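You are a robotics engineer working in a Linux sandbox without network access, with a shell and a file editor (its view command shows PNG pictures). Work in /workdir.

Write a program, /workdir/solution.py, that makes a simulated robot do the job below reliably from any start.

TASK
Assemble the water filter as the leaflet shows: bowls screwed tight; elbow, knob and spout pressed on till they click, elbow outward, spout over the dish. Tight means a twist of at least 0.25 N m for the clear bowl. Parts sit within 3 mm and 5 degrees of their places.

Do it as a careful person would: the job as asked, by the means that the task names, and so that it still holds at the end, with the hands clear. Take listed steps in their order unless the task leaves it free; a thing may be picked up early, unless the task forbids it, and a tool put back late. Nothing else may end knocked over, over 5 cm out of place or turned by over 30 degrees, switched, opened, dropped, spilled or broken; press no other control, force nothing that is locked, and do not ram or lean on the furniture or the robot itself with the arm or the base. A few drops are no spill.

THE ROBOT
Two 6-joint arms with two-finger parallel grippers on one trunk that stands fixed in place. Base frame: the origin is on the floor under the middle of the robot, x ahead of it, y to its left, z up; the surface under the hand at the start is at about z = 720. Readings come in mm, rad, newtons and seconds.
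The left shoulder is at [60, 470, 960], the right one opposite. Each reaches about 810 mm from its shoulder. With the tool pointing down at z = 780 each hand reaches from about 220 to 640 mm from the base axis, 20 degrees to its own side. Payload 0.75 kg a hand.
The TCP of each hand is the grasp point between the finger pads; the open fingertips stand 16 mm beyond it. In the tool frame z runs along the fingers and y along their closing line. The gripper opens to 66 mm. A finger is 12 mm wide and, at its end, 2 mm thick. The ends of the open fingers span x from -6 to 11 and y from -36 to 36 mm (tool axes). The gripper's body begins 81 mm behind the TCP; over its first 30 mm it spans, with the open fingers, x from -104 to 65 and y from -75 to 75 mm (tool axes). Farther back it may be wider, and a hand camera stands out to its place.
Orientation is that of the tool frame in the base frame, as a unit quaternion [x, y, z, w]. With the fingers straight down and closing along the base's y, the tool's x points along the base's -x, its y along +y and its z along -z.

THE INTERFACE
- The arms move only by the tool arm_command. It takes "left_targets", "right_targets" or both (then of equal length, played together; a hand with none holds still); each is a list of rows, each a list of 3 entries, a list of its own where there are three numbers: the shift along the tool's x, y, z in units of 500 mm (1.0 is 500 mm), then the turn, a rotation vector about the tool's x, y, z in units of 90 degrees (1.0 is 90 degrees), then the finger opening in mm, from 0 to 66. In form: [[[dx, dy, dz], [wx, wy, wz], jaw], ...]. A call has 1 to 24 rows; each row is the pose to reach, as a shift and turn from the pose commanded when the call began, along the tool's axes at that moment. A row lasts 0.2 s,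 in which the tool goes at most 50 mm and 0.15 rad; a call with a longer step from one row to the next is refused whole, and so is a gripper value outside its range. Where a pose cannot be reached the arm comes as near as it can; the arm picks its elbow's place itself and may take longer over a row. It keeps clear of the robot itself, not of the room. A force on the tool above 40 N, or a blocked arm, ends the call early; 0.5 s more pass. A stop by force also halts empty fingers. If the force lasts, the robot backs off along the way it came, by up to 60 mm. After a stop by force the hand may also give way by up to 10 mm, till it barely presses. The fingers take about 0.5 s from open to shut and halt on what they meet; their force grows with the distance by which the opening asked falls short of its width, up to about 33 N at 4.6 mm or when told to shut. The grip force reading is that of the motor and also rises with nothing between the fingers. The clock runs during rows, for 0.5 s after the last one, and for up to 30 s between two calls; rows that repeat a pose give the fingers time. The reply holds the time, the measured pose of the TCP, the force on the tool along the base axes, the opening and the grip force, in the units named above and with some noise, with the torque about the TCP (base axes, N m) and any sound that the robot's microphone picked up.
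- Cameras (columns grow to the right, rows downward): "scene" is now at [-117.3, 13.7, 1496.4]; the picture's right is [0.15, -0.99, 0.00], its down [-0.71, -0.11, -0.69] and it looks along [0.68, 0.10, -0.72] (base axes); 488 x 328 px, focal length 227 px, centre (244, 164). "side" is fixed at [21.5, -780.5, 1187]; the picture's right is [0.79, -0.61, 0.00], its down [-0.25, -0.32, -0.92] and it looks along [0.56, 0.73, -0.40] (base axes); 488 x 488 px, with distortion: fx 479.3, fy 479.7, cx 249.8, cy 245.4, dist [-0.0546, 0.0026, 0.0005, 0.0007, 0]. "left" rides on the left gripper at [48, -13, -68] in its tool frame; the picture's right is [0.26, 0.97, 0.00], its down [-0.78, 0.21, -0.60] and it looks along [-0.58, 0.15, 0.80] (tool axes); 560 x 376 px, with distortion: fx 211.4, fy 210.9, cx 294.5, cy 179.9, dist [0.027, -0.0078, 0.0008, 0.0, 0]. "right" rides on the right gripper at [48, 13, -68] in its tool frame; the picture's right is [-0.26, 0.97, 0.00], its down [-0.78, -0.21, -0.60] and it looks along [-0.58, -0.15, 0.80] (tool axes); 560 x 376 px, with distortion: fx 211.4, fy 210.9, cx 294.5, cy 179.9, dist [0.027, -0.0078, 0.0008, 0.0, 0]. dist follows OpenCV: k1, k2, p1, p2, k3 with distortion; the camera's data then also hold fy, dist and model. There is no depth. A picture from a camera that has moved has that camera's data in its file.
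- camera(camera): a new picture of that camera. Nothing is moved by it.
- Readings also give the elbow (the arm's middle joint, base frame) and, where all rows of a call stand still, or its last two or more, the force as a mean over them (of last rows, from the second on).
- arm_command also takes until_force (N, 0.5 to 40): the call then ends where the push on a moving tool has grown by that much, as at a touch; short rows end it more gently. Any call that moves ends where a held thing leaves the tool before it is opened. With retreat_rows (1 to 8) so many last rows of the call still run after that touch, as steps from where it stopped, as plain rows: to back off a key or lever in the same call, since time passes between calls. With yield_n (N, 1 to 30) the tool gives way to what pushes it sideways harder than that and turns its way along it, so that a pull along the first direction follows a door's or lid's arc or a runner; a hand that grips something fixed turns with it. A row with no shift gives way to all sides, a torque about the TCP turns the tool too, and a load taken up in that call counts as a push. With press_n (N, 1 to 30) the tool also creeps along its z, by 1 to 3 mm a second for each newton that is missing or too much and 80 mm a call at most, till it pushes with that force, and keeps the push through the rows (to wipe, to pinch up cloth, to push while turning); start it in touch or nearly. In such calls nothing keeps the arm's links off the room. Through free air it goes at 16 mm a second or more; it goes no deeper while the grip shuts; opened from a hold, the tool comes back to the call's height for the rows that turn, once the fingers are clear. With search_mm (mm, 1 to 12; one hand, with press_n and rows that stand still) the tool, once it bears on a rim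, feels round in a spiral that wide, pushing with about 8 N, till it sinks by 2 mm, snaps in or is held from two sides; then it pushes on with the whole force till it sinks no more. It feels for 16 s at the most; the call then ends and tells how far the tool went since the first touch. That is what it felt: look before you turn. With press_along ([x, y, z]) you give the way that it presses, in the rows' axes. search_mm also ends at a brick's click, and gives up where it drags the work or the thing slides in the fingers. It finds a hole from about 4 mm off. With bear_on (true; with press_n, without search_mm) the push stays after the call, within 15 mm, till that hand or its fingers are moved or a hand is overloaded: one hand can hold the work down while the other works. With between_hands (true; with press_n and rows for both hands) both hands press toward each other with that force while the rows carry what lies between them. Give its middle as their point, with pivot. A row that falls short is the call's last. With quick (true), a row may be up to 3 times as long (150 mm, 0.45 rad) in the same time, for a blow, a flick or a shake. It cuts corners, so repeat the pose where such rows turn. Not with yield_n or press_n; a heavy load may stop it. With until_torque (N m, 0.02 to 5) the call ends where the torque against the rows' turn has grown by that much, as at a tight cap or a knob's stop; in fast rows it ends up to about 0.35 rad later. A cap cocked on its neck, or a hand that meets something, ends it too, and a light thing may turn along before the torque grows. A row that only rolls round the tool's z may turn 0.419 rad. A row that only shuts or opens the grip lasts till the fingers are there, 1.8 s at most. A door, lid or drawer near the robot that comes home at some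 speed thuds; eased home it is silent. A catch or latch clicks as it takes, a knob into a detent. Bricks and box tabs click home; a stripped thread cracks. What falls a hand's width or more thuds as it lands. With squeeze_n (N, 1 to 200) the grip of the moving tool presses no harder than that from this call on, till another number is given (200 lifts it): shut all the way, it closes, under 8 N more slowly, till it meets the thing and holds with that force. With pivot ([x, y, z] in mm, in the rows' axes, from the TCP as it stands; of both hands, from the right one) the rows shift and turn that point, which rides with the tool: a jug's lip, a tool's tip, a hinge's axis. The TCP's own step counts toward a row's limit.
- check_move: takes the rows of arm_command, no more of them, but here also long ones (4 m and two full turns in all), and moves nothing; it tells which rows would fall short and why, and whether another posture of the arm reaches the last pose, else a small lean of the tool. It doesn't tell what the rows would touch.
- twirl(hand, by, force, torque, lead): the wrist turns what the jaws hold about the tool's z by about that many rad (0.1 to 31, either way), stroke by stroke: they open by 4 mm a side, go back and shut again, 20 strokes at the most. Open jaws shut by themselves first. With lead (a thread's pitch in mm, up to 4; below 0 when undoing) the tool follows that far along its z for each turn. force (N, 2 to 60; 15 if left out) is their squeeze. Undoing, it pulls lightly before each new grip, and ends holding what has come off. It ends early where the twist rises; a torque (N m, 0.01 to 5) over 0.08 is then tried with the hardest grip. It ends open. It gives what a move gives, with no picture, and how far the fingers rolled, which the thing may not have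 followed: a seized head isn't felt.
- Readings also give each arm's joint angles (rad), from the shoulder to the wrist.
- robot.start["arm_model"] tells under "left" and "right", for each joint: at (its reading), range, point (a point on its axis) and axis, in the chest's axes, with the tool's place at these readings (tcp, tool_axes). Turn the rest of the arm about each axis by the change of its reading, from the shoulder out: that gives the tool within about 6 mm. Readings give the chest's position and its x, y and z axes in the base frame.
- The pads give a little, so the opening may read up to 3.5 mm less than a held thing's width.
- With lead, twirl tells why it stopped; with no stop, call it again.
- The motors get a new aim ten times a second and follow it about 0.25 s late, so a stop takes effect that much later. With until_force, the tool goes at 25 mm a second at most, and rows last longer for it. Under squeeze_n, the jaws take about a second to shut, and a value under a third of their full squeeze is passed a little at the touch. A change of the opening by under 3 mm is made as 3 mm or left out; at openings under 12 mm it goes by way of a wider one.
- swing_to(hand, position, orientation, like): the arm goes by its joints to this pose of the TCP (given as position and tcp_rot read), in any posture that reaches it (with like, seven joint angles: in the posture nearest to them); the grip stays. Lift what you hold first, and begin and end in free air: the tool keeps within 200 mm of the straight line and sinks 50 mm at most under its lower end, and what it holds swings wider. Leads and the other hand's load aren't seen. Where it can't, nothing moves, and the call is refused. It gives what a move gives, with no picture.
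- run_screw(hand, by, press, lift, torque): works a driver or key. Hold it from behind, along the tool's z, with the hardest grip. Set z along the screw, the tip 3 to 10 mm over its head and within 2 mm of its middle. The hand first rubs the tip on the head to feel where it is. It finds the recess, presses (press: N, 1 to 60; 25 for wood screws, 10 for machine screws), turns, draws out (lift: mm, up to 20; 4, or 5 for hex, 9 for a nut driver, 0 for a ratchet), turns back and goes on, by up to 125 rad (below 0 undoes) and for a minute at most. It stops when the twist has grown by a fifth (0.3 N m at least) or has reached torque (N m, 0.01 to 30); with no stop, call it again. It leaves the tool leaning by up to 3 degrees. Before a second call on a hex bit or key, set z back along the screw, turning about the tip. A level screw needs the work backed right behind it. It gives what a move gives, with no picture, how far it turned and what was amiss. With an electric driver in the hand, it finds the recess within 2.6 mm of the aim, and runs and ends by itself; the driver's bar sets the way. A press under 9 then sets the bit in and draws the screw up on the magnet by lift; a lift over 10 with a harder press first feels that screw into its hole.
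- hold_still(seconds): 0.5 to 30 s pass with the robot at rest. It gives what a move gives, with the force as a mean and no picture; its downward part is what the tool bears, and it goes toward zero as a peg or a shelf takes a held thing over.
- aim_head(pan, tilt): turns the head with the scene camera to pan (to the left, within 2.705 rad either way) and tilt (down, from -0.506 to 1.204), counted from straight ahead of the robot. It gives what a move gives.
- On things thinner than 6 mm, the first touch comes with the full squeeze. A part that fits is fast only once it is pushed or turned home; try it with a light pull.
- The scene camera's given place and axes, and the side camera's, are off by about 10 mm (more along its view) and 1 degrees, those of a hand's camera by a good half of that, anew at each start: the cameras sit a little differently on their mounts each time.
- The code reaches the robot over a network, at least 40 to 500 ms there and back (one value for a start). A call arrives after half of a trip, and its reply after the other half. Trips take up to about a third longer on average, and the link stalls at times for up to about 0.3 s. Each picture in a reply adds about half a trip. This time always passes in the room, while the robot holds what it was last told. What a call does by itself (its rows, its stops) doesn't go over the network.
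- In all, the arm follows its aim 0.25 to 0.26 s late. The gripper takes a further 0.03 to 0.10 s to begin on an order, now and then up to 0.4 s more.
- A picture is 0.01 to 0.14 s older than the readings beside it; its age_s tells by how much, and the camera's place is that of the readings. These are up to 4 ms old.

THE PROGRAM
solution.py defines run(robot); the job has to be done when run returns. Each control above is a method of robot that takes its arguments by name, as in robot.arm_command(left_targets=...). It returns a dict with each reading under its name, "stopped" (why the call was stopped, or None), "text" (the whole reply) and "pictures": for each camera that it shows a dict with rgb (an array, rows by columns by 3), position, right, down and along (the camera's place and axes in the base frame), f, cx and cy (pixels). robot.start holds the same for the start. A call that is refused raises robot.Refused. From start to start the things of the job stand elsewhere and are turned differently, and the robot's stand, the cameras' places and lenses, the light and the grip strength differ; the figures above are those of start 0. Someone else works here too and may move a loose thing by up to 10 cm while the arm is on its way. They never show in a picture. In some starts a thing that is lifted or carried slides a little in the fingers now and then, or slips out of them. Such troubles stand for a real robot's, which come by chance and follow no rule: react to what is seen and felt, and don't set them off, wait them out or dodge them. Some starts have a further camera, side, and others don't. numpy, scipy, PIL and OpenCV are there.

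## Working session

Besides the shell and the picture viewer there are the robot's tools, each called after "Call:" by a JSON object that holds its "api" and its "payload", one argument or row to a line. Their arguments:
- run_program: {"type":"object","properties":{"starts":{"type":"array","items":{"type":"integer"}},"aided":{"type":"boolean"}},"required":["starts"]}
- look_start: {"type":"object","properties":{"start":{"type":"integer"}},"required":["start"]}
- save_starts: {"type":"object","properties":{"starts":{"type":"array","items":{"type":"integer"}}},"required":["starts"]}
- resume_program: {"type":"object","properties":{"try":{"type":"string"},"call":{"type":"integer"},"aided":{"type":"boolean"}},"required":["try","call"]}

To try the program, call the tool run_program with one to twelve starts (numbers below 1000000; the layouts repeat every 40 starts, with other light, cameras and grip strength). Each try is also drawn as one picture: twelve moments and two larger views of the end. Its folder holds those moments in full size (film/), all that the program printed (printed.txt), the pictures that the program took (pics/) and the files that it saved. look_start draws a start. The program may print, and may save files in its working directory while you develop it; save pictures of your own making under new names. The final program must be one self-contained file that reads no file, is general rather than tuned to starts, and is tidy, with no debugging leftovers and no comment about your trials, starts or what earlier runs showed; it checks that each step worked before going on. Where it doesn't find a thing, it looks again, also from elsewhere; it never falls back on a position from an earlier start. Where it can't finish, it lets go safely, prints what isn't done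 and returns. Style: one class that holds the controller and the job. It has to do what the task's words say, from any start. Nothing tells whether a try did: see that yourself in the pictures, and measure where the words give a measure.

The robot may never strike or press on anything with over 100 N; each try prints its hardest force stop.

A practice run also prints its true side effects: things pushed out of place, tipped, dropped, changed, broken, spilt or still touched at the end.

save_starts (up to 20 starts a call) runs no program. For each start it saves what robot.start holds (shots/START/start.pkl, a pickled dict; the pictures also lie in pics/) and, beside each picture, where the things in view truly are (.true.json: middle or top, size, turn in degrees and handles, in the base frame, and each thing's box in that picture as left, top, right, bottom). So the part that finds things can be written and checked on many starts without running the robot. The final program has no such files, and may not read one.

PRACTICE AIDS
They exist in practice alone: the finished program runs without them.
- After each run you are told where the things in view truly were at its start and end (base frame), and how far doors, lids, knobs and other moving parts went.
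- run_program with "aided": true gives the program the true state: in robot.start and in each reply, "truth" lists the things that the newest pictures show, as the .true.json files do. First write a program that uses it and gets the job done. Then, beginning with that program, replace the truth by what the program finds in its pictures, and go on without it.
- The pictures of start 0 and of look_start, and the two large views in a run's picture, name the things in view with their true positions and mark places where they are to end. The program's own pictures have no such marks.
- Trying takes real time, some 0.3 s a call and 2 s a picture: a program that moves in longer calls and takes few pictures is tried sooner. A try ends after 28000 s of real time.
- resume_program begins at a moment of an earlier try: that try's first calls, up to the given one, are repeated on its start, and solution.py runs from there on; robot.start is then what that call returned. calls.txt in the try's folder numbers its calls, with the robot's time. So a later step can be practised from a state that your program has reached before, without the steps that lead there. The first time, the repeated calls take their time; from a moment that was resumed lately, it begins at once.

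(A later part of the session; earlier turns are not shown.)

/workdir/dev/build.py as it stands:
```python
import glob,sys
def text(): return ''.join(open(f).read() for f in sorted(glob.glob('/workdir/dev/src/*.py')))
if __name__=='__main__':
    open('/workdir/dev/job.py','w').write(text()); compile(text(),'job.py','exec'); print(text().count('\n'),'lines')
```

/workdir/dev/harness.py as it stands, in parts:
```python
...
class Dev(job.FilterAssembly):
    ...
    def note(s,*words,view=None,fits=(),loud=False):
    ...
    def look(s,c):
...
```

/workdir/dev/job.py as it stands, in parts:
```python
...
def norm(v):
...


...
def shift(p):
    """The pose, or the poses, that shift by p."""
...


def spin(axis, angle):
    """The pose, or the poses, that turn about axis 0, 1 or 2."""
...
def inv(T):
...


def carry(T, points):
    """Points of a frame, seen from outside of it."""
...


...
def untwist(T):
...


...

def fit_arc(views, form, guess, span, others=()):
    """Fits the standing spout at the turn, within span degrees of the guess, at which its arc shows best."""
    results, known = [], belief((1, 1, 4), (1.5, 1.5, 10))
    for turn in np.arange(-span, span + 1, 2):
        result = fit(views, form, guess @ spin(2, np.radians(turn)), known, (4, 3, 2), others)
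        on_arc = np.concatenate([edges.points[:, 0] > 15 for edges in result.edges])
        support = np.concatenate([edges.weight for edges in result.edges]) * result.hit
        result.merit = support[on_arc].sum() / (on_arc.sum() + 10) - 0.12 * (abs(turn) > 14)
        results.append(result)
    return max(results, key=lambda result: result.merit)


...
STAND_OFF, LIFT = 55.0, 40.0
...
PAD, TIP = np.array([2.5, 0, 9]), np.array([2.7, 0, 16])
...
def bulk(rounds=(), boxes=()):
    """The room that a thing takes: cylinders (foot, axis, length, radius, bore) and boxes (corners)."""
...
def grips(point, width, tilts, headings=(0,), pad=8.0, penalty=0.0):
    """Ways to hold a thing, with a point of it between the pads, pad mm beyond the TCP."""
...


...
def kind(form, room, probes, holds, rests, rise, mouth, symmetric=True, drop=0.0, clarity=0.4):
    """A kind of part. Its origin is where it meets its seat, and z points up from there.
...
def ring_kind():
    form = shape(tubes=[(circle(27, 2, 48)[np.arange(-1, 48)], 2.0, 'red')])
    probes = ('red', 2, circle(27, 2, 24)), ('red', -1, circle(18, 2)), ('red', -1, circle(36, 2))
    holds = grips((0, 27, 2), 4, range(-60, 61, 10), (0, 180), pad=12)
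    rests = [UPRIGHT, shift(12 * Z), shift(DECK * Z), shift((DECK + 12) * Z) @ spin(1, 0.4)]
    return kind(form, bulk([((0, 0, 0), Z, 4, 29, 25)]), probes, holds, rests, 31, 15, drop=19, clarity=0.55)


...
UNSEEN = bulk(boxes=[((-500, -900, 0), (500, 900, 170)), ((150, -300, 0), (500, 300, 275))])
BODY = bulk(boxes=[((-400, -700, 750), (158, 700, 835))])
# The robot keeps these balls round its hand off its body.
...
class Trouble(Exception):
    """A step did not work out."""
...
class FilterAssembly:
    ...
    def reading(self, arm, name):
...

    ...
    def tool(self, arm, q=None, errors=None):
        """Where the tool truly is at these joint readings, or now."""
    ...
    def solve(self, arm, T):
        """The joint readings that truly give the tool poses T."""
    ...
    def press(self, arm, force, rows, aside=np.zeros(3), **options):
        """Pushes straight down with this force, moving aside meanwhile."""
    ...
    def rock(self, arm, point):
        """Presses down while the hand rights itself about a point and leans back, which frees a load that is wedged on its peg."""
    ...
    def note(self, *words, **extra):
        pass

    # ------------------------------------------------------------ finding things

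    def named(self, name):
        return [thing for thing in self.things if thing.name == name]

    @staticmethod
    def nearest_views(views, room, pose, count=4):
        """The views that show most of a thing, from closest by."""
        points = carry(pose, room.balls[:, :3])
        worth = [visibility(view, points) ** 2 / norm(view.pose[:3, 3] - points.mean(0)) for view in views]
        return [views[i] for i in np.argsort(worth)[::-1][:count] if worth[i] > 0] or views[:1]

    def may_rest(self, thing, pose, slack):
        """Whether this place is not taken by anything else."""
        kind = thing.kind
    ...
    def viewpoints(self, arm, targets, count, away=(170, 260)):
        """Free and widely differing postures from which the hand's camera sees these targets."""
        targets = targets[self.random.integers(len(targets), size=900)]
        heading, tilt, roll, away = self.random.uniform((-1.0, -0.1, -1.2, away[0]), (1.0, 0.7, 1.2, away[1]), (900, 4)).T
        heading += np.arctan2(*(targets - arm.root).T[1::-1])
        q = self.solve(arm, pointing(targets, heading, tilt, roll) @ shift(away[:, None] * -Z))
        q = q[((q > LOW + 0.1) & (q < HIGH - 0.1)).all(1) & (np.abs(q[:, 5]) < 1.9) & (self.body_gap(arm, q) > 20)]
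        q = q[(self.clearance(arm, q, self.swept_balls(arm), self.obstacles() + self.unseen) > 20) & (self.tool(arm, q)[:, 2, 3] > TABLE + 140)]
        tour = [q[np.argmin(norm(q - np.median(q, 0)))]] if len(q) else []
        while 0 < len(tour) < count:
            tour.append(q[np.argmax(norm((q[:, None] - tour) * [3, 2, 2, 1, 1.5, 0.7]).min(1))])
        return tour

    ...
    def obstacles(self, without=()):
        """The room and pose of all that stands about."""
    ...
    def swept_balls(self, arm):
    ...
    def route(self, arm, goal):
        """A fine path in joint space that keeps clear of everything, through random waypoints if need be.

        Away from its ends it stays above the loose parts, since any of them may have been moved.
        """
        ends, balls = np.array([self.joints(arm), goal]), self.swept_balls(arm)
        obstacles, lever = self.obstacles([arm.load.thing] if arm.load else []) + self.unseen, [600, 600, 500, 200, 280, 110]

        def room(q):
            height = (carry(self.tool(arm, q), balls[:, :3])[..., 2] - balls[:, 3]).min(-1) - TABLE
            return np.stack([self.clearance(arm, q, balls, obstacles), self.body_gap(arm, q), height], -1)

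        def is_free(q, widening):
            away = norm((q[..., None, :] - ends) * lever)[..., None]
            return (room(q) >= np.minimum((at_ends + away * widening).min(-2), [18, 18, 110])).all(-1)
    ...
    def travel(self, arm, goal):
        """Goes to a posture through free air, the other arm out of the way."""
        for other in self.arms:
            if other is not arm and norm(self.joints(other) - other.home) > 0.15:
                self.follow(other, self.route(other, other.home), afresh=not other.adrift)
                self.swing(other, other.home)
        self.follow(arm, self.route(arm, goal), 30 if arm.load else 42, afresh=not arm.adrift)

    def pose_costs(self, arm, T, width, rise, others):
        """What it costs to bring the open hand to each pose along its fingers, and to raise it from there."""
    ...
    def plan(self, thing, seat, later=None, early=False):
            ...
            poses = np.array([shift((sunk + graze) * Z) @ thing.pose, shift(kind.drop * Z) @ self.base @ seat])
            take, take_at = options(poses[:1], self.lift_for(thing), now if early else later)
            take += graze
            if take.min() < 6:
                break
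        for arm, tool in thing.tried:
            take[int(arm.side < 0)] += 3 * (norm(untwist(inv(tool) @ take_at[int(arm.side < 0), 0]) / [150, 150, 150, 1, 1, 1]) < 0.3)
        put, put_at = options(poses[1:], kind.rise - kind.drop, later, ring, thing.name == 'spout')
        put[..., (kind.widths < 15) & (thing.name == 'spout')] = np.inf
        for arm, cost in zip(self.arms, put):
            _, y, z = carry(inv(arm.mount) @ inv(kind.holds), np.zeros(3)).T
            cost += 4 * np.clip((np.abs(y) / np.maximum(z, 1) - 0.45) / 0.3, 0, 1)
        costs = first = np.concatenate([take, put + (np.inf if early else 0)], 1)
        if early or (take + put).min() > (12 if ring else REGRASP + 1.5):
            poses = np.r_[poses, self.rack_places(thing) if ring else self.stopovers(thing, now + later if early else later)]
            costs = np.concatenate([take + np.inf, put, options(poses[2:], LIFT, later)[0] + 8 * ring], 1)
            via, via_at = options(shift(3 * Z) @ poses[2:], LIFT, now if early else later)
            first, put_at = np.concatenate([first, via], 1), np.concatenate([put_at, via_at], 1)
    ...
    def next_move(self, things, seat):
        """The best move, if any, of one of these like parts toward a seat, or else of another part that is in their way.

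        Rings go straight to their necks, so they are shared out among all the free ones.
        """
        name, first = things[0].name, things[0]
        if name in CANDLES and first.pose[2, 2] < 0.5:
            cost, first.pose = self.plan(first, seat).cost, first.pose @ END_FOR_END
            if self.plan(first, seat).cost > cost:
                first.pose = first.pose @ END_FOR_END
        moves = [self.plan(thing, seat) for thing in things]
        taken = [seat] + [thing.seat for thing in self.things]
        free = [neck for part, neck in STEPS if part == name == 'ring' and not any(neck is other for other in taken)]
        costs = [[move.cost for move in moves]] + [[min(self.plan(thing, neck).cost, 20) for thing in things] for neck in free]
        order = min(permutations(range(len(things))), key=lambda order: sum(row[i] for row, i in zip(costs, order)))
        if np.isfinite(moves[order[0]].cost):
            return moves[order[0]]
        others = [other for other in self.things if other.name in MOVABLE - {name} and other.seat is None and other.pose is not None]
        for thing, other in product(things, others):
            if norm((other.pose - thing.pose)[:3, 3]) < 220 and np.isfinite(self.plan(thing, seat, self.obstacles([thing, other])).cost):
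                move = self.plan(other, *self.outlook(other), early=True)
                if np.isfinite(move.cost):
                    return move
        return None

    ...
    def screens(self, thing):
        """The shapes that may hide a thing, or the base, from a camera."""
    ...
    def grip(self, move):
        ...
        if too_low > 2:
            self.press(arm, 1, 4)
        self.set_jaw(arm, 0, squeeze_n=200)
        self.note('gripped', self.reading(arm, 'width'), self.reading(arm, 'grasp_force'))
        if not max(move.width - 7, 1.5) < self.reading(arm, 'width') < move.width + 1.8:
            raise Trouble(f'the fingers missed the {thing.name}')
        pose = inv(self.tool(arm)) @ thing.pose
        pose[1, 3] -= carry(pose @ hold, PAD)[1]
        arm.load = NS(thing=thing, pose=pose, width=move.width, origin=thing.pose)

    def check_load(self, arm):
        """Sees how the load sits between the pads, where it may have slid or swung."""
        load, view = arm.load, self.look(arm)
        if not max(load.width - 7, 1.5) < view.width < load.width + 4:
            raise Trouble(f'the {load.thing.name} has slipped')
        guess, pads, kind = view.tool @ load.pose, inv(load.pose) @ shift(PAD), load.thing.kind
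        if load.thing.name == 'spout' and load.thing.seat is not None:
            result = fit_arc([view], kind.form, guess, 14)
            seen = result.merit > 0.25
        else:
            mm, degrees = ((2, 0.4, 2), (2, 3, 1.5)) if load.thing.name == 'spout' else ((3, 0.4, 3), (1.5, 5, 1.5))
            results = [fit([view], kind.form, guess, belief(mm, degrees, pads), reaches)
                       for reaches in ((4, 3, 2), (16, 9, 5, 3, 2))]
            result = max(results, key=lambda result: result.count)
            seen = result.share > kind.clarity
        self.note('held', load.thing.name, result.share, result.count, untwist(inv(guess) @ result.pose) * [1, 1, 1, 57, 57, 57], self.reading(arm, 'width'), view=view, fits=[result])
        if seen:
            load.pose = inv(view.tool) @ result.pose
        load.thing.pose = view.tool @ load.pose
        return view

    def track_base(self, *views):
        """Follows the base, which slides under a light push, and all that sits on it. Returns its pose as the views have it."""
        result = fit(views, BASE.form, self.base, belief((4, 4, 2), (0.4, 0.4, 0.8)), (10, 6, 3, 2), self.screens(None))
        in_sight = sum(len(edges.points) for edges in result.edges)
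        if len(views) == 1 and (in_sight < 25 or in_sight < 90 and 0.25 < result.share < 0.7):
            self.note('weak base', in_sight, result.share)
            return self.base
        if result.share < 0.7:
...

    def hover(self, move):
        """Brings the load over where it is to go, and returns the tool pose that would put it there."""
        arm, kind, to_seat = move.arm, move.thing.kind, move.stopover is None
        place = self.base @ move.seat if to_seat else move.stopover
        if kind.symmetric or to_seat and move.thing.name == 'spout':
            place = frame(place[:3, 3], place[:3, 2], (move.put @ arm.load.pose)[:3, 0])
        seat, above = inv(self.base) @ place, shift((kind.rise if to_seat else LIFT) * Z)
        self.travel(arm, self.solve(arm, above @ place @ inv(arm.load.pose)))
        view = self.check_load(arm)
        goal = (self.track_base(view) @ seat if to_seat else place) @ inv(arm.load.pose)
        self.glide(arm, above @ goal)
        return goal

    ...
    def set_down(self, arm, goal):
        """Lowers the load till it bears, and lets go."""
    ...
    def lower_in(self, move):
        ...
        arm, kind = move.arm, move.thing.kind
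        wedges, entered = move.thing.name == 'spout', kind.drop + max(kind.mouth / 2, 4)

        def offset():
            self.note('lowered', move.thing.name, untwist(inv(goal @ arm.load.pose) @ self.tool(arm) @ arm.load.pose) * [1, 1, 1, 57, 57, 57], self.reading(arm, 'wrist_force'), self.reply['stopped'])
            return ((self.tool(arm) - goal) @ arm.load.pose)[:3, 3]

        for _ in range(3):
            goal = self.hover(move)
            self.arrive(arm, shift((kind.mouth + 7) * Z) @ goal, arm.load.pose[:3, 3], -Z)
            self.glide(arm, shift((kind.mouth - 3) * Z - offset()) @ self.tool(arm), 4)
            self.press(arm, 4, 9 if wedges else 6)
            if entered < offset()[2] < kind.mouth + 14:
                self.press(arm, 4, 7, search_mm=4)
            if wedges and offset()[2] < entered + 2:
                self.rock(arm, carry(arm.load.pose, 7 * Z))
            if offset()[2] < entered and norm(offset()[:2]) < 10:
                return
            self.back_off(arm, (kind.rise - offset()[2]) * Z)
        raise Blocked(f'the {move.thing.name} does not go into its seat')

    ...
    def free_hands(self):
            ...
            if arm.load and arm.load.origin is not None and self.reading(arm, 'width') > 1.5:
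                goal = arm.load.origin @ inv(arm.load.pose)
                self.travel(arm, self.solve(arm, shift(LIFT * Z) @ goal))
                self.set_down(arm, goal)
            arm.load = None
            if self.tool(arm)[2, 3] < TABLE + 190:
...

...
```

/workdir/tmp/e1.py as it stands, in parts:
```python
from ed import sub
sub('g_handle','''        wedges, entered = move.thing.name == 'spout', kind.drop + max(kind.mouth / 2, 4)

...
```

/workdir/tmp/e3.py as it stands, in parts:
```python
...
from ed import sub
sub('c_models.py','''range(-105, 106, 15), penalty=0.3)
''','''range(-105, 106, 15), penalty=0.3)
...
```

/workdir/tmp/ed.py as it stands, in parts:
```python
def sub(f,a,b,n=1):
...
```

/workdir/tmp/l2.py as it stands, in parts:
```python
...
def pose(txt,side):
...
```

```bash
cd /workdir && cat dev/src/a_geo.py | sed -n 1,162p; cat dev/harness.py; cat tmp/whole_stub.py tmp/drop_stub.py
```

```text
"""Assembles the water filter with two soft arms and the cameras on their hands.

Lengths are in mm and angles in rad. A pose is a 4 x 4 matrix in the robot's base frame.
"""
from contextlib import suppress
from functools import lru_cache
from itertools import permutations, product
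from types import SimpleNamespace as NS

import cv2
import numpy as np
from scipy.sparse.csgraph import dijkstra
from scipy.spatial.transform import Rotation

cv2.setNumThreads(1)
X, Y, Z = np.eye(3)
TABLE = 720.0


# ---------------------------------------------------------------- geometry

def dot(a, b):
    return np.einsum('...i,...i', a, b)


def norm(v):
    return np.sqrt(dot(v, v))


def unit(v):
    v = np.asarray(v, float)
    return v / np.maximum(norm(v), 1e-9)[..., None]


def cross(a, b):
    return a[..., [1, 2, 0]] * b[..., [2, 0, 1]] - a[..., [2, 0, 1]] * b[..., [1, 2, 0]]


def shift(p):
    """The pose, or the poses, that shift by p."""
    p = np.asarray(p, float)
    T = np.tile(np.eye(4), p.shape[:-1] + (1, 1))
    T[..., :3, 3] = p
    return T


def spin(axis, angle):
    """The pose, or the poses, that turn about axis 0, 1 or 2."""
    T = np.tile(np.eye(4), np.shape(angle) + (1, 1))
    i, j = (axis + 1) % 3, (axis + 2) % 3
    T[..., i, i] = T[..., j, j] = np.cos(angle)
    T[..., j, i] = np.sin(angle)
    T[..., i, j] = -T[..., j, i]
    return T


def frame(origin, z, x):
    """The pose with this origin and z axis whose x axis comes nearest to x."""
    z = unit(z)
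    y = unit(cross(z, np.asarray(x, float)))
    T = shift(origin + 0 * y)
    T[..., :3, :3] = np.stack(np.broadcast_arrays(cross(y, z), y, z), -1)
    return T


def inv(T):
    back = shift(-np.einsum('...ji,...j', T[..., :3, :3], T[..., :3, 3]))
    back[..., :3, :3] = np.swapaxes(T[..., :3, :3], -1, -2)
    return back


def carry(T, points):
    """Points of a frame, seen from outside of it."""
    origin = T[..., :3, 3] if np.ndim(points) == 1 else T[..., None, :3, 3]
    return np.asarray(points, float) @ np.swapaxes(T[..., :3, :3], -1, -2) + origin


def twist(x):
    """The pose of a shift and a rotation vector."""
    T = shift(x[..., :3])
    T[..., :3, :3] = Rotation.from_rotvec(x[..., 3:]).as_matrix()
    return T


def untwist(T):
    return np.concatenate([T[..., :3, 3], Rotation.from_matrix(T[..., :3, :3]).as_rotvec()], -1)


def angle(a, b):
    return np.arccos(np.clip(dot(unit(a), unit(b)), -1, 1))


def yaw_of(T):
    return np.arctan2(T[1, 0], T[0, 0])


def belief(mm, degrees, axes=np.eye(4)):
    """The information matrix of a pose that is known this well along and about some axes, given in its frame."""
    spread = np.r_[np.broadcast_to(mm, 3), np.radians(np.broadcast_to(degrees, 3))]
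    J = untwist(inv(axes) @ twist(1e-4 * np.eye(6)) @ axes) * 1e4 / spread
    return J @ J.T


def mesh(*ranges):
    """All combinations of the given values, one flat array for each range."""
    return [a.ravel() for a in np.meshgrid(*ranges, indexing='ij')]


# ---------------------------------------------------------------- the arms

SIDES = dict(left=1, right=-1)
LINKS = ((2, (0, 0, 0)), (1, (59.6, 0, 300)), (1, (0, 0, 300)), (2, (0, 0, 0)), (1, (0, 0, 0)), (2, (0, 0, 199.75)))
LOW = np.array([-2.0, -1.7, 0.5, -2.9, 0.25, -2.95])
HIGH = np.array([2.0, 1.2, 2.75, 2.9, 2.12, 2.95])
# How far each joint trails its aim: by itself, for each N m of weight, and the same two against its motion.
LAG = np.array([[0, 0, 5.5, 0], [6.5, -3.6, 7, 0.8], [0, -3.2, 5.5, 0], [0, 0, 1.5, 0], [-1.5, 0, 1.5, 0], [0, 0, 3, 0]]) * 1e-3
GIVE = np.array([5.7, 5.7, 4.5, 15, 15, 30]) * 1e-3  # How far each joint gives for each N m.
ERROR_SPREAD = np.r_[8, 8, 8, np.radians([1.5, 2, 2, 4, 4, 4]), 0.7, 0.7, 0.7, np.radians([0.3, 0.3, 0.3])]


def links(root, q):
    """The frames at the far end of each link, for joint angles q."""
    T, frames = shift(root), []
    for j, (axis, length) in enumerate(LINKS):
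        T = T @ spin(axis, q[..., j]) @ shift(length)
        frames.append(T)
    return frames


def joints_for(root, T):
    """The joint angles that give the tool poses T. Out of reach, the elbow comes out straight."""
    wrist = T[..., :3, 3] - T[..., :3, 2] * LINKS[5][1][2] - root
    (offset, _, upper), lower = LINKS[1][1], LINKS[2][1][2]
    kink, upper = np.arctan2(offset, upper), np.hypot(offset, upper)
    waist = np.arctan2(wrist[..., 1], wrist[..., 0])
    bend = np.arccos(np.clip((dot(wrist, wrist) - upper ** 2 - lower ** 2) / (2 * upper * lower), -1, 1))
    shoulder = angle(wrist, Z) - np.arctan2(lower * np.sin(bend), upper + lower * np.cos(bend)) - kink
    M = spin(1, -shoulder - bend - kink) @ spin(2, -waist) @ T
    return np.stack([waist, shoulder, bend + kink, np.arctan2(M[..., 1, 2], M[..., 0, 2]),
                     np.arccos(np.clip(M[..., 2, 2], -1, 1)), np.arctan2(M[..., 2, 1], -M[..., 2, 0])], -1)


def leverage(q, point):
    """The torque on each joint for each N that pushes up at a point of the tool."""
    frames = links(np.zeros(3), q)
    pivots = np.array([np.zeros(3)] + [T[:3, 3] for T in frames[:-1]])
    return cross(np.array([T[:3, axis] for T, (axis, _) in zip(frames, LINKS)]), carry(frames[-1], point) - pivots)[:, 2] / 1000


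def lag_terms(q, trend):
    """What each joint's lag depends on: the torque of the arm's weight and which way it last went."""
    frames = links(np.zeros(3), q)
    F = [T[..., :3, 3] for T in frames]
    masses = ((0.8, F[1] / 2), (0.7, (F[1] + F[2]) / 2), (0.9, 0.45 * F[5] + 0.55 * F[2]))
    torque = np.stack([sum(dot(frames[j][..., :3, LINKS[j][0]], cross(centre - F[min(j - 1, 2) if j else 0], -9.81e-3 * mass * Z))
                           for mass, centre in masses[max(0, min(j - 1, 2)):]) for j in range(6)], -1)
    return np.stack(np.broadcast_arrays(1.0, torque, trend, trend * np.abs(torque)), -1)


def pointing(place, heading, tilt, roll=0.0):
    """A tool pose that leans by tilt from straight down toward heading, the camera behind it."""
    return shift(place) @ spin(2, heading) @ spin(1, np.pi - tilt) @ spin(2, roll)
import pickle,time,os,sys,copy,traceback
from show import *
import job
class Counted:
    def __init__(s,robot,n=0): s.r=robot; s.n=n; s.start=robot.start; s.Refused=robot.Refused; s.truth=robot.start.get('truth'); s.log=[]; s.pic=None; s.wait=0
    def __getattr__(s,name):
        f=getattr(s.r,name)
        def call(**kw):
            t=time.time(); r=f(**kw); s.n+=1; s.wait+=time.time()-t
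            if r.get('truth'): s.truth=r['truth']
            if name=='camera': s.pic=r['pictures'][kw['camera']]
            else:
                o={k:(len(v) if k.endswith('targets') else np.round(v,2).tolist() if isinstance(v,(list,float)) else v) for k,v in kw.items()}
                with open('calls_dev.txt','a') as g: g.write(f"#{s.n} {name} {o} :: {r['text']}\n".replace('\n',' | ')+'\n')
            return r
        return call
def fmt(w):
    if isinstance(w,(float,np.floating)): return f'{w:.2f}'
    if isinstance(w,np.ndarray): return '['+' '.join(f'{x:.1f}' if abs(x)>=3 else f'{x:.2f}' for x in w.ravel())+']'
    return str(w)
class Dev(job.FilterAssembly):
    def __init__(s,robot,resume=None):
        s.t0=time.time()
        if not resume: super().__init__(Counted(robot))
        else:
            s.robot=Counted(robot)
            st=pickle.load(open(f'/workdir/runs/{resume[0]}/state{resume[1]}.pkl','rb')); s.__dict__.update(st); s.robot.n=resume[1]
    def note(s,*words,view=None,fits=(),loud=False):
        if view is not None and hasattr(view,'arm'):
            with open('notes.pkl','ab') as f: pickle.dump(dict(n=s.robot.n,words=words,arm=view.arm.name,mount=view.arm.mount,pose=view.pose,tool=view.tool,width=view.width,table=s.tables[view.arm.name],fit=fits[0].pose if fits else None,base=s.base,things=[(t.name,t.pose) for t in s.things],truth=view.truth,png=cv2.imencode('.png',view.raw['rgb'])[1],cam={k:v for k,v in view.raw.items() if k!='rgb'}),f)
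        line=f'#{s.robot.n} '+' '.join(fmt(w) for w in words)
        with open('log.txt','a') as f: f.write(line+'\n')
        if loud: print(line)
        if view is not None:
            os.makedirs('ov',exist_ok=True); im=draw(view,fits,2)
            cv2.imwrite(f"ov/{s.robot.n:04d}_{words[0].split()[0]}.jpg",(im[::-1,::-1] if hasattr(view,'arm') else im)[...,::-1],[1,92])
    def follow(s,arm,path,*a,**k):
        q0,aim0,tr0=s.joints(arm),arm.aim.copy(),arm.trend.copy(); r=super().follow(arm,path,*a,**k)
        with open('servo.pkl','ab') as f: pickle.dump(dict(n=s.robot.n,arm=arm.name,q0=q0,goal=path[-1],q1=s.joints(arm),aim0=aim0,aim1=arm.aim,tr0=tr0,tr1=arm.trend,k=k,stop=r,adrift=arm.adrift,F=s.reading(arm,'wrist_force')),f)
        return r
    def look(s,c):
        v=super().look(c); v.raw=s.robot.pic; v.truth=s.robot.truth; return v
    def say(s,*w,**k): s.note(*w,loud=True,**k)
    def checkpoint(s,tag=''):
        pickle.dump({k:v for k,v in s.__dict__.items() if k not in('robot','t0','reply') and not callable(v)}|dict(reply={k:v for k,v in s.reply.items() if k!='pictures'}),open(f'state{s.robot.n}.pkl','wb')); s.note('checkpoint',tag)
    def keep(s,view,tag=''):
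        "save a view for offline work"
        d=NS(picture=view.raw,table=s.tables[view.arm.name if hasattr(view,'arm') else 'scene'],pose=view.pose,tag=tag,n=s.robot.n,truth=view.truth,base=s.base,
             **(dict(arm=view.arm.name,mount=view.arm.mount,q=view.q,width=view.width) if hasattr(view,'arm') else {}))
        with open('views.pkl','ab') as f: pickle.dump(d,f)
    def true(s,name):
        return [t for t in s.robot.start['truth'] if name in t['name']]
    def done(s): print(f'calls {s.robot.n} real {time.time()-s.t0:.0f}s cpu {time.process_time():.0f}s sim {s.reply["clock"]} mem {__import__("resource").getrusage(0).ru_maxrss//1000}')
def load_views(run):
    out=[]
    with open(f'/workdir/runs/{run}/views.pkl','rb') as f:
        while True:
            try: d=pickle.load(f)
            except EOFError: return out
            V=make_view(d.picture,d.table); V.__dict__.update({k:v for k,v in d.__dict__.items() if k!='picture'}); V.raw=d.picture['rgb']
            if hasattr(d,'mount'): mask_fingers(V,d.mount,d.width)
            out.append(V)
NAMEMAP={'red seal ring':'ring','sediment candle':'sediment','carbon candle':'carbon','ceramic candle':'ceramic','drip dish':'dish','drip grid':'grid','clear bowl':'bowl','blue inlet elbow':'elbow','green knob':'knob','chrome spout':'spout'}
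def resume(robot,run,n):
    J=Dev(robot,(run,n)); J.reply=robot.start
    for t in J.things:
        t.kind=KINDS[t.name]
        for k,v in dict(fast=False,pressed=False,in_doubt=False,tried=[]).items(): t.__dict__.setdefault(k,v)
        if t.seat is not None: t.seat=min((s for n,s in STEPS if n==t.name),key=lambda s:norm((s-t.seat).ravel()))
    return J
def state(J,a,tag=''):
    r=J.reply; J.say(tag,'tcp',J.tool(a)[:3,3]-J.base[:3,3],*(['load',untwist(inv(J.base@a.load.thing.seat)@J.tool(a)@a.load.pose)*[1,1,1,57,57,57]] if a.load else []),'F',J.reading(a,'wrist_force'),'M',J.reading(a,'moment'),'w',J.reading(a,'width'),J.reading(a,'grasp_force'),
        ' | '.join(l for l in r['text'].split('\n') if not l.startswith(('left','right','chest','head','clock','stops so'))))
def rel(J,names):
    "truth of the things in the newest picture, relative to the base's origin"
    b=[t for t in J.robot.truth if 'base' in t['name']]
    if not b: return 'no base'
    b=b[0]; B=shift([*b['centre'][:2],720])@spin(2,np.radians(b['yaw']+90))
    return f"base {b['centre'][:2]} {b['yaw']} "+' '.join(f"{t['name'].split()[-1]}{carry(inv(B),np.array(t['centre'])).round().astype(int).tolist()} y{t['yaw']:.0f} t{t['tilt']}" for t in J.robot.truth if any(n in t['name'] for n in names) and norm(carry(inv(B),np.array(t['centre']))[:1])<45 and abs(carry(inv(B),np.array(t['centre']))[1])<230)
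def guarded(f):
    def run(robot):
        try: f(robot)
        except Exception as e:
            tb=traceback.extract_tb(e.__traceback__); print('EXC',repr(e)[:200],' < '.join(f'{t.name}:{t.lineno}' for t in tb[::-1][:6]))
    return run

def whole(J,first=0,last=99):
    try:
        if not J.things:
            J.persist(J.prepare); J.checkpoint('surveyed')
            for t in J.things:
                if t.name in MOVABLE: J.persist(J.clear_early,t)
            J.checkpoint('cleared')
        for k,(name,seat) in list(enumerate(STEPS))[first:last]:
            J.persist(J.fit_part,name,seat); J.note('truth',rel(J,[name])); J.checkpoint(f'step {k+1}')
    except Trouble as e: print('GAVE UP',e)
    finally: J.done()
    J.withdraw()
import sys; sys.path.insert(0,'/workdir/dev')
from harness import *
@guarded
def run(robot): whole(Dev(robot))
import sys; sys.path.insert(0,'/workdir/dev')
from harness import *
DROPS={5:'ring knob',6:'ring dish sediment',7:'grid carbon elbow',8:'knob dish ring',9:'grid ceramic elbow spout'}
class Dropper(Dev):
    def hover(s,move):
        if move.thing.name in s.drops:
            s.drops.remove(move.thing.name); arm=move.arm
            way=unit((arm.root-s.tool(arm)[:3,3])*[1,1,0])*(60 if move.thing.name=='ring' else 10)
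            s.glide(arm,shift(way+15*Z)@s.tool(arm)); s.set_jaw(arm,opening_for(move.width),2); s.set_jaw(arm,0)
            raise Trouble('forced drop of '+move.thing.name)
        return super().hover(move)
@guarded
def run(robot):
    n=int(os.getcwd().split('start')[-1]); J=Dropper(robot); J.drops=DROPS[n%5+5].split() if n>=1000 else []
    whole(J)
```

```bash
cd /workdir && cat tmp/l4.py; python3 tmp/l4.py spout 048 | cut -c1-260; python3 tmp/l4.py spout 046 | cut -c1-260; ls runs | tail -30; df -h /workdir | tail -1
```

```text
import glob,re,sys
for r in sorted(sum([glob.glob(f'/workdir/runs/{p}_start*') for p in sys.argv[2:]],[])):
    out=[];last=None
    for l in open(r+'/log.txt'):
        m=re.match(r'#(\d+) lowered ('+sys.argv[1]+r') \[(.*?)\] \[(.*?)\] (None|stopped)',l)
        if m and m[1]!=last:
            v=list(map(float,m[3].split())); n=int(m[1])
            if v[2]>{'s':17,'e':17,'k':17}.get(m[2][0] if m[2]!='sediment' else 'c',26) and (last is None or n-int(last)>2) and '048' in r: out.append('|')
            else: out.append(('| ' if '048' not in r and (last is None or n-int(last)>2) else '')+f"{v[0]:.0f},{v[1]:.0f},{v[2]:.0f}"+('s' if m[5]=='stopped' else ''))
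            last=m[1]
    print(r[-4:],' '.join(out))
t221 | -2,-2,14 2,1,0s 1,-0,-0
t227 | -2,-1,10 1,3,-3s 0,4,-5
t228 | -2,1,1 -3,0,-0
t229 
t230 | -3,-2,9 -2,-9,-1 -8,-17,-3 | -1,-2,13 -12,8,6s -16,2,4 | -1,-3,13 -5,8,8 -6,7,5
t231 | -2,-2,13 -0,2,0s -2,2,-2
t232 | -1,-2,12 2,-12,11 | -3,-2,11 2,-12,11 | -1,-2,12 1,3,-2s -1,1,-3
t233 | -2,-5,16 1,-9,8s 1,-10,7
t234 | 1,-1,14 2,-2,1s 2,-2,0
t238 | 0,0,15 0,-2,5s 0,-1,0
t210 | 3,-1,18 2,8,11s | 0,2,18 1,8,11s | 1,-1,21 2,8,13s | -0,-1,2 -0,-0,0
t211 | -3,-0,14 2,2,1s 1,2,-1
t212 | -1,-1,12 -1,-0,6s -3,-0,0
t213 | -1,0,0 -1,0,-0
t214 
t215 | -0,-0,1 -2,-2,-7
t216 | 0,-2,7 -1,-2,0
t217 | 1,1,-4 0,-1,-8
t218 | -0,-0,2 -2,2,-10
t219 | 0,0,-4 -1,0,-7
041_start202
041_start203
041_start204
042_start202
043_start1008
044_start202
045_start202
046_start210
046_start211
046_start212
046_start213
046_start214
046_start215
046_start216
046_start217
046_start218
046_start219
047_start211
047_start213
047_start216
048_start221
048_start227
048_start228
048_start229
048_start230
048_start231
048_start232
048_start233
048_start234
048_start238
/dev/vda        252G  4.6G   77G   6% /
```

```bash
cd /workdir && cat tmp/h1.py tmp/p6.py tmp/mos.py tmp/lg.sh tmp/ed.py dev/show.py dev/final.py
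```

```text
import sys,pickle,glob; sys.path.insert(0,'/workdir/dev')
from show import *
import job
def notes(run,pred):
    with open(f'/workdir/runs/{run}/notes.pkl','rb') as f:
        while True:
            try: d=pickle.load(f)
            except EOFError: return
            if pred(d): yield d
def view_of(d):
    pic=dict(d['cam'],rgb=cv2.imdecode(d['png'],1)); v=make_view(pic,d['table']); v.pose=d['pose']; v.tool=d['tool']; v.width=d['width']; mask_fingers(v,d['mount'],d['width']); return v
if __name__=='__main__':
    out=[]
    for p in sorted(glob.glob('/workdir/runs/0[34][9016]_*/notes.pkl')):
        run=p.split('/')[-2]
        for d in notes(run,lambda d:d['words'][:2]==('held','spout')): d['run']=run; out.append(d)
    pickle.dump(out,open('/workdir/tmp/held.pkl','wb')); print(len(out),[(d['run'][-4:],d['n'],round(d['width'])) for d in out])
import sys; sys.path.insert(0,'/workdir/tmp')
from p1 import *
def st(run,n):
    J=job.FilterAssembly.__new__(job.FilterAssembly); J.__dict__.update(pickle.load(open(f'/workdir/runs/{run}/state{n}.pkl','rb')))
    for t in J.things:
        t.kind=KINDS[t.name]
        if t.seat is not None: t.seat=min((s for n,s in STEPS if n==t.name),key=lambda s:norm((s-t.seat).ravel()))
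    return J
if __name__=='__main__':
    J=st('041_start202',314); t=J.named('ceramic')[0]; t.pose=twist(np.array([508.8,-42.3,738.6,-1.23,1.19,1.23])); t0=time.time()
    print(J.next_move([t],STEPS[5][1]),time.time()-t0); s=J.plan_shove(t); print(s and (s.arm.name,s.cost,s.way,s.start),time.time()-t0)
    if s:
        t.pose=shift(s.way)@t.pose; print(leg(J.next_move([t],STEPS[5][1])))
    J=st('041_start1008',214); t=J.loose('ring')[0]; t.pose=twist(np.array([375.9,131.8,720.2,0,-0.08,0])); t0=time.time()
    m=J.next_move([t],STEPS[2][1]); print(m and (leg(m),m.stopover),time.time()-t0)
import cv2,glob,sys,numpy as np
# mos.py scale cols run:num_tag ...
sc,cols=float(sys.argv[1]),int(sys.argv[2]); ims=[]
for a in sys.argv[3:]:
    run,sel=a.split(':')
    for s in sel.split(','):
        n,_,tag=s.partition('_'); f=sorted(glob.glob(f'/workdir/runs/{run}/ov/{int(n):04d}_{tag}*'))[-1]
        im=cv2.resize(cv2.imread(f),None,fx=sc,fy=sc,interpolation=cv2.INTER_AREA); cv2.putText(im,run[9:]+' '+f.split('/')[-1][:-4],(4,16),0,.55,(0,255,255),1); ims.append(im)
while len(ims)%cols: ims.append(0*ims[0])
cv2.imwrite('/workdir/tmp/s.png',np.vstack([np.hstack(ims[i:i+cols]) for i in range(0,len(ims),cols)]))
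#!/bin/bash
# lg.sh RUN from to [grep -v pattern]
awk -v a=$2 -v b=$3 '{n=substr($1,2)+0; if(n>=a&&n<=b)print}' /workdir/runs/$1/log.txt | grep -vE "${4:-checkpoint|settled}" | cut -c1-${5:-140}
def sub(f,a,b,n=1):
    p='/workdir/dev/src/'+f+('' if f.endswith('.py') else '.py'); s=open(p).read(); assert s.count(a)>=1,(f,a); assert n!=1 or s.count(a)==1,('many',f,a); open(p,'w').write(s.replace(a,b))
from job import *
from sheet import sheet
np.set_printoptions(precision=2,suppress=True,linewidth=220)
def draw(V,fits=(),scale=2,box=None,k=0,mask=False):
    "fits: fit results (k = index of this view in the fit) or (form, pose)"
    rgb=V.rgb*110
    if mask: rgb=rgb+(V.free==0)[...,None]*np.array([60,0,0])
    im=cv2.resize(np.clip(rgb,0,255).astype(np.uint8),None,fx=scale,fy=scale,interpolation=cv2.INTER_CUBIC); allp=[]
    for F in fits:
        if isinstance(F,tuple): T=inv(V.pose)@F[1]; E=find_edges(V,F[0],T,2)
        else: T=inv(V.pose)@F.pose; E=F.edges[k]
        if not len(E.points): continue
        uv=project(V,carry(T,E.points)); r=dot(E.normal,E.at-uv); allp.append(uv)
        for p,w,e in zip(uv,E.weight,r):
            cv2.circle(im,tuple(((p+0.5)*scale*16-8).astype(int)),8 if scale<3 else 16,(255,255,0) if w>0 and abs(e)<1.2 else (255,0,255),-1,cv2.LINE_AA,4)
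    if box is not None:
        if len(box)==2: c=(allp[0].min(0)+allp[0].max(0))/2 if allp else V.centre; box=(c[0]-box[0]/2,c[1]-box[1]/2,*box)
        x,y,w,h=box; x=int(np.clip(x,0,V.rgb.shape[1]-w)); y=int(np.clip(y,0,V.rgb.shape[0]-h)); im=im[int(y*scale):int((y+h)*scale),int(x*scale):int((x+w)*scale)]
    return im
def ortho(v,o,eu,ev,ur,vr,k=2,g=20,frame_=None):
    "plane o+u*eu+v*ev; k px per mm; grid g"
    U,W=np.meshgrid(np.arange(ur[0],ur[1],np.sign(ur[1]-ur[0])/k),np.arange(vr[0],vr[1],np.sign(vr[1]-vr[0])/k)); P=np.asarray(o,float)+U[...,None]*eu+W[...,None]*ev
    Q=carry(inv(v.pose),P); im=(np.clip(sample(v.rgb,project(v,Q))/1.8,0,1)**0.7*255*(Q[...,2:]>5)).astype(np.uint8); l=im.copy()
    for u in range(int(min(ur))//g*g+g,int(max(ur)),g): x=int(abs(u-ur[0])*k); cv2.line(l,(x,0),(x,9999),(255,255,0),1); cv2.putText(im,str(u),(x-10,im.shape[0]-4),0,0.33,(255,255,0))
    for w in range(int(min(vr))//g*g+g,int(max(vr)),g): y=int(abs(w-vr[0])*k); cv2.line(l,(0,y),(9999,y),(255,255,0),1); cv2.putText(im,str(w),(0,y-2),0,0.33,(255,255,0))
    return cv2.addWeighted(im,0.75,l,0.25,0)
import re,sys,ast
sys.path.insert(0,'/workdir/dev')
from build import text
s=text()
s=s.replace("\n    def note(self, *words, **extra):\n        pass\n","")
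s=''.join(l for l in s.splitlines(True) if not re.match(r'\s*self\.note\(',l))
assert 'note(' not in s
tree=ast.parse(s)
open(sys.argv[1] if len(sys.argv)>1 else '/workdir/solution.py','w').write(s)
# unused names
names=[n.id for n in ast.walk(tree) if isinstance(n,ast.Name) and isinstance(n.ctx,ast.Load)]+[n.attr for n in ast.walk(tree) if isinstance(n,ast.Attribute) and isinstance(n.ctx,ast.Load)]
for n in ast.walk(tree):
    if isinstance(n,ast.FunctionDef):
        if n.name not in names and n.name not in('run','__init__'): print('unused def',n.name)
        loads={m.id for m in ast.walk(n) if isinstance(m,ast.Name) and isinstance(m.ctx,ast.Load)}
        for m in ast.walk(n):
            if isinstance(m,ast.Name) and isinstance(m.ctx,ast.Store) and m.id not in loads and m.id!='_': print('unused local',n.name,m.id)
        for a in n.args.args:
            if a.arg not in loads and a.arg!='self': print('unused arg',n.name,a.arg)
for n in tree.body:
    if isinstance(n,ast.Assign):
        for m in ast.walk(n):
            if isinstance(m,ast.Name) and isinstance(m.ctx,ast.Store) and m.id not in names: print('unused global',m.id)
print(s.count('\n'),'lines; longest',max(map(len,s.splitlines())),'; >130:',sum(len(l)>130 for l in s.splitlines()))
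```

```bash
cd /workdir/tmp
cat > e12a.py <<'E'
from ed import sub
# ring
sub('c_models',"""    holds = grips((0, 27, 2), 4, range(-60, 61, 10), (0, 180), pad=12)
""","""    holds = grips((0, 27, 2), 4, range(-60, 61, 10), (0, 180), pad=12) + grips((0, 27, 2), 4, range(-60, 61, 15), (0, 180), 8.5, 2)
""")
sub('f_plan',"""        put[..., (kind.widths < 15) & (thing.name == 'spout')] = np.inf
""","""        put[..., (kind.penalties > 0) & (thing.name in ('ring', 'spout'))] = np.inf
        take[..., kind.penalties == 0] += 14 * (ring and thing.pose[2, 2] < 0.97)  # A leaning ring dodges a shallow pinch.
""")
sub('f_plan',"""        name, first = things[0].name, things[0]
""","""        things = [thing for thing in things if norm((self.base @ seat - thing.pose)[:3, 3]) < 70] or things
        name, first = things[0].name, things[0]
""")
sub('g_handle',"seen = result.share > kind.clarity\n","seen = result.share > min(kind.clarity, 0.4)\n")
# put back by the tool's pose
sub('g_handle',"origin=thing.pose)","origin=self.tool(arm))")
sub('g_handle',"""                goal = arm.load.origin @ inv(arm.load.pose)
                self.travel(arm, self.solve(arm, shift(LIFT * Z) @ goal))
                self.set_down(arm, goal)
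""","""                self.travel(arm, self.solve(arm, shift(LIFT * Z) @ arm.load.origin))
                self.set_down(arm, arm.load.origin)
""")
# the other hand watches
sub('c_models',"""BODY = bulk(""","""HAND = bulk([(-400 * Z, Z, 380, 120, 0)])
BODY = bulk(""")
sub('f_plan',"""    @staticmethod
    def gaps(""","""    def in_the_way(self, arm):
        \"\"\"All that an arm has to keep clear of as it travels.\"\"\"
        busy = [(HAND, self.tool(other)) for other in self.arms if other is not arm and other.load]
        return self.obstacles([arm.load.thing] if arm.load else []) + self.unseen + busy

    @staticmethod
    def gaps(""")
sub('f_plan',"obstacles, lever = self.obstacles([arm.load.thing] if arm.load else []) + self.unseen, [600","obstacles, lever = self.in_the_way(arm), [600")
sub('f_plan',"""the other arm out of the way.\"\"\"
        for other in self.arms:
            if other is not arm and norm(""","""the other arm out of the way unless it holds something.\"\"\"
        for other in self.arms:
            if other is not arm and not other.load and norm(""")
sub('e_find',"self.swept_balls(arm), self.obstacles() + self.unseen) > 20)","self.swept_balls(arm), self.in_the_way(arm)) > 20)")
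sub('b_vis',"""def fit_arc(views, form, guess, span, others=()):
    \"\"\"Fits the standing spout at the turn, within span degrees of the guess, at which its arc shows best.\"\"\"""","""def fit_arc(views, form, guess, span, others=(), hinge=np.eye(4)):
    \"\"\"Fits the spout at the turn about a hinge's z axis, within span degrees of the guess, at which its arc shows best.\"\"\"""")
sub('b_vis',"guess @ spin(2, np.radians(turn)), known","guess @ hinge @ spin(2, np.radians(turn)) @ inv(hinge), known")
sub('g_handle',"""    def track_base(self, *views):""","""    def check_swing(self, arm):
        \"\"\"Sees from the other hand how the spout has swung between the pads, since their own camera looks along that swing.\"\"\"
        load, view = arm.load, self.look(self.arms[arm.side > 0])
        guess, hinge = self.tool(arm) @ load.pose, inv(load.pose) @ shift(PAD) @ spin(0, np.pi / 2)
        result = fit_arc([view], load.thing.kind.form, guess, 44, self.screens(load.thing), hinge)
        swing = untwist(inv(guess @ hinge) @ result.pose @ hinge)[5]
        self.note('swing', result.merit, result.share, np.degrees(swing), untwist(inv(guess) @ result.pose) * [1, 1, 1, 57, 57, 57], view=view, fits=[result], extra=dict(guess=guess, hinge=hinge))
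        if result.merit > 0.25:
            load.pose = load.pose @ hinge @ spin(2, swing) @ inv(hinge)

    def watch(self, arm):
        \"\"\"Brings the other hand to where it sees what this one holds.\"\"\"
        other = self.arms[arm.side > 0]
        other.jaw, arm.load.thing.pose = 66.0, self.tool(arm) @ arm.load.pose
        for q in self.viewpoints(other, carry(arm.load.thing.pose, [50 * Z]), 1, (170, 240)):
            with suppress(OutOfReach):
                self.travel(other, q)
        self.check_swing(arm)

    def track_base(self, *views):""")
sub('g_handle',"""        view = self.check_load(arm)
        goal = (self.track_base(view) @ seat if to_seat else place) @ inv(arm.load.pose)
""","""        if stands_spout:
            self.watch(arm)
        view = self.check_load(arm)
        goal = (self.track_base(view) @ seat if to_seat else place) @ inv(arm.load.pose)
        if stands_spout and self.pose_costs(arm, goal[None], move.width, kind.rise, self.obstacles([move.thing]))[0] > 12:
            raise Trouble('the spout has swung too far in the fingers')
""")
sub('g_handle',"""        place = self.base @ move.seat if to_seat else move.stopover
        if kind.symmetric or to_seat and move.thing.name == 'spout':
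""","""        place, stands_spout = self.base @ move.seat if to_seat else move.stopover, to_seat and move.thing.name == 'spout'
        if kind.symmetric or stands_spout:
""")
sub('g_handle',"""        wedges, entered = move.thing.name == 'spout', kind.drop + max(kind.mouth / 2, 4)

        def offset():
            self.note('lowered', move.thing.name, untwist(inv(goal @ arm.load.pose) @ self.tool(arm) @ arm.load.pose) * [1, 1, 1, 57, 57, 57], self.reading(arm, 'wrist_force'), self.reply['stopped'])
            return ((self.tool(arm) - goal) @ arm.load.pose)[:3, 3]

        for _ in range(3):
            goal = self.hover(move)
""","""        wedges, entered = move.thing.name == 'spout', kind.drop + max(kind.mouth / 2, 4)
        begun, leeway = (kind.mouth - 2.5, 6) if wedges else (entered, 10)

        def offset():
            self.note('lowered', move.thing.name, untwist(inv(seat) @ self.tool(arm) @ arm.load.pose) * [1, 1, 1, 57, 57, 57], self.reading(arm, 'wrist_force'), self.reply['stopped'])
            return (self.tool(arm) @ arm.load.pose - seat)[:3, 3]

        for _ in range(3):
            goal = self.hover(move)
            seat = goal @ arm.load.pose
""")
sub('g_handle',"""            if entered < offset()[2] < kind.mouth + 14:
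                self.press(arm, 4, 7, search_mm=4)
            if wedges and offset()[2] < entered + 2:
                self.rock(arm, carry(arm.load.pose, 7 * Z))
            if offset()[2] < entered and norm(offset()[:2]) < 10:
                return
""","""            if begun < offset()[2] < kind.mouth + 14:
                self.press(arm, 4, 7, search_mm=4)
            if wedges and offset()[2] < begun and norm(offset()[:2]) < leeway:
                self.rock(arm, carry(arm.load.pose, 7 * Z))
                self.check_swing(arm)
            if offset()[2] < entered and norm(offset()[:2]) < leeway:
                return
""")
E
python3 e12a.py && cd .. && python3 - <<'E'
import re
p='dev/harness.py'; s=open(p).read()
s=s.replace("def note(s,*words,view=None,fits=(),loud=False):","def note(s,*words,view=None,fits=(),loud=False,extra={}):").replace("pickle.dump(dict(n=s.robot.n,words=words,","pickle.dump(dict(**extra,n=s.robot.n,words=words,")
open(p,'w').write(s)
E
python3 dev/build.py; cat tmp/p1.py | head -30
```

```text
1960 lines
import sys,glob; sys.path.insert(0,'/workdir/dev')
from harness import *
from multiprocessing import Pool
RUNS=[49,50,58,61,71,40,43,59,55,44,78,69]
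def surveyed():
    out={}
    for run in sorted(glob.glob('/workdir/runs/0[3-9]*_start*'))+sorted(glob.glob('/workdir/runs/029_start*')):
        if os.path.exists(run+'/log.txt'):
            for l in open(run+'/log.txt'):
                if 'checkpoint surveyed' in l: out.setdefault(int(run.split('start')[1])%40,f"{run}/state{l.split()[0][1:]}.pkl")
    return out
def load(s):
    J=job.FilterAssembly.__new__(job.FilterAssembly)
    if s in RUNS:
        J.__dict__.update(pickle.load(open(glob.glob(f'/workdir/runs/024_start{s}/state*.pkl')[0],'rb'))); T,J.table=pickle.load(open(f'/workdir/tmp/found{s}.pkl','rb'))
    else: J.__dict__.update(pickle.load(open(surveyed()[s%40],'rb'))); T=[(t.name,t.pose) for t in J.things]
    J.things=[NS(name=n,kind=KINDS[n],pose=p,seat=None,fast=False,in_doubt=False,pressed=False,tried=[]) for n,p in T]; J.unseen=[]
    return J
tl=lambda T:int(round(np.degrees(angle(T[:3,2],-Z))))
def leg(m): return f"{m.arm.name[0].upper()}{m.cost:.1f}({tl(m.thing.pose@m.grip)},{tl(m.put)})"
def one(s):
    J=load(s); out=[f'{s} {J.base[:2,3].round()}']; t0=time.time()
    def co(m): out.append(f'EARLY {m.thing.name[:3]}:{leg(m)}'); m.thing.pose=m.stopover
    J.carry_out=co
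    for t in J.things:
        if t.name in MOVABLE: J.clear_early(t)
    for name,seat in STEPS:
        o=f'{name[:3]}:'
        for k in range(4):
            try: m=J.next_move(J.loose(name),seat)
```

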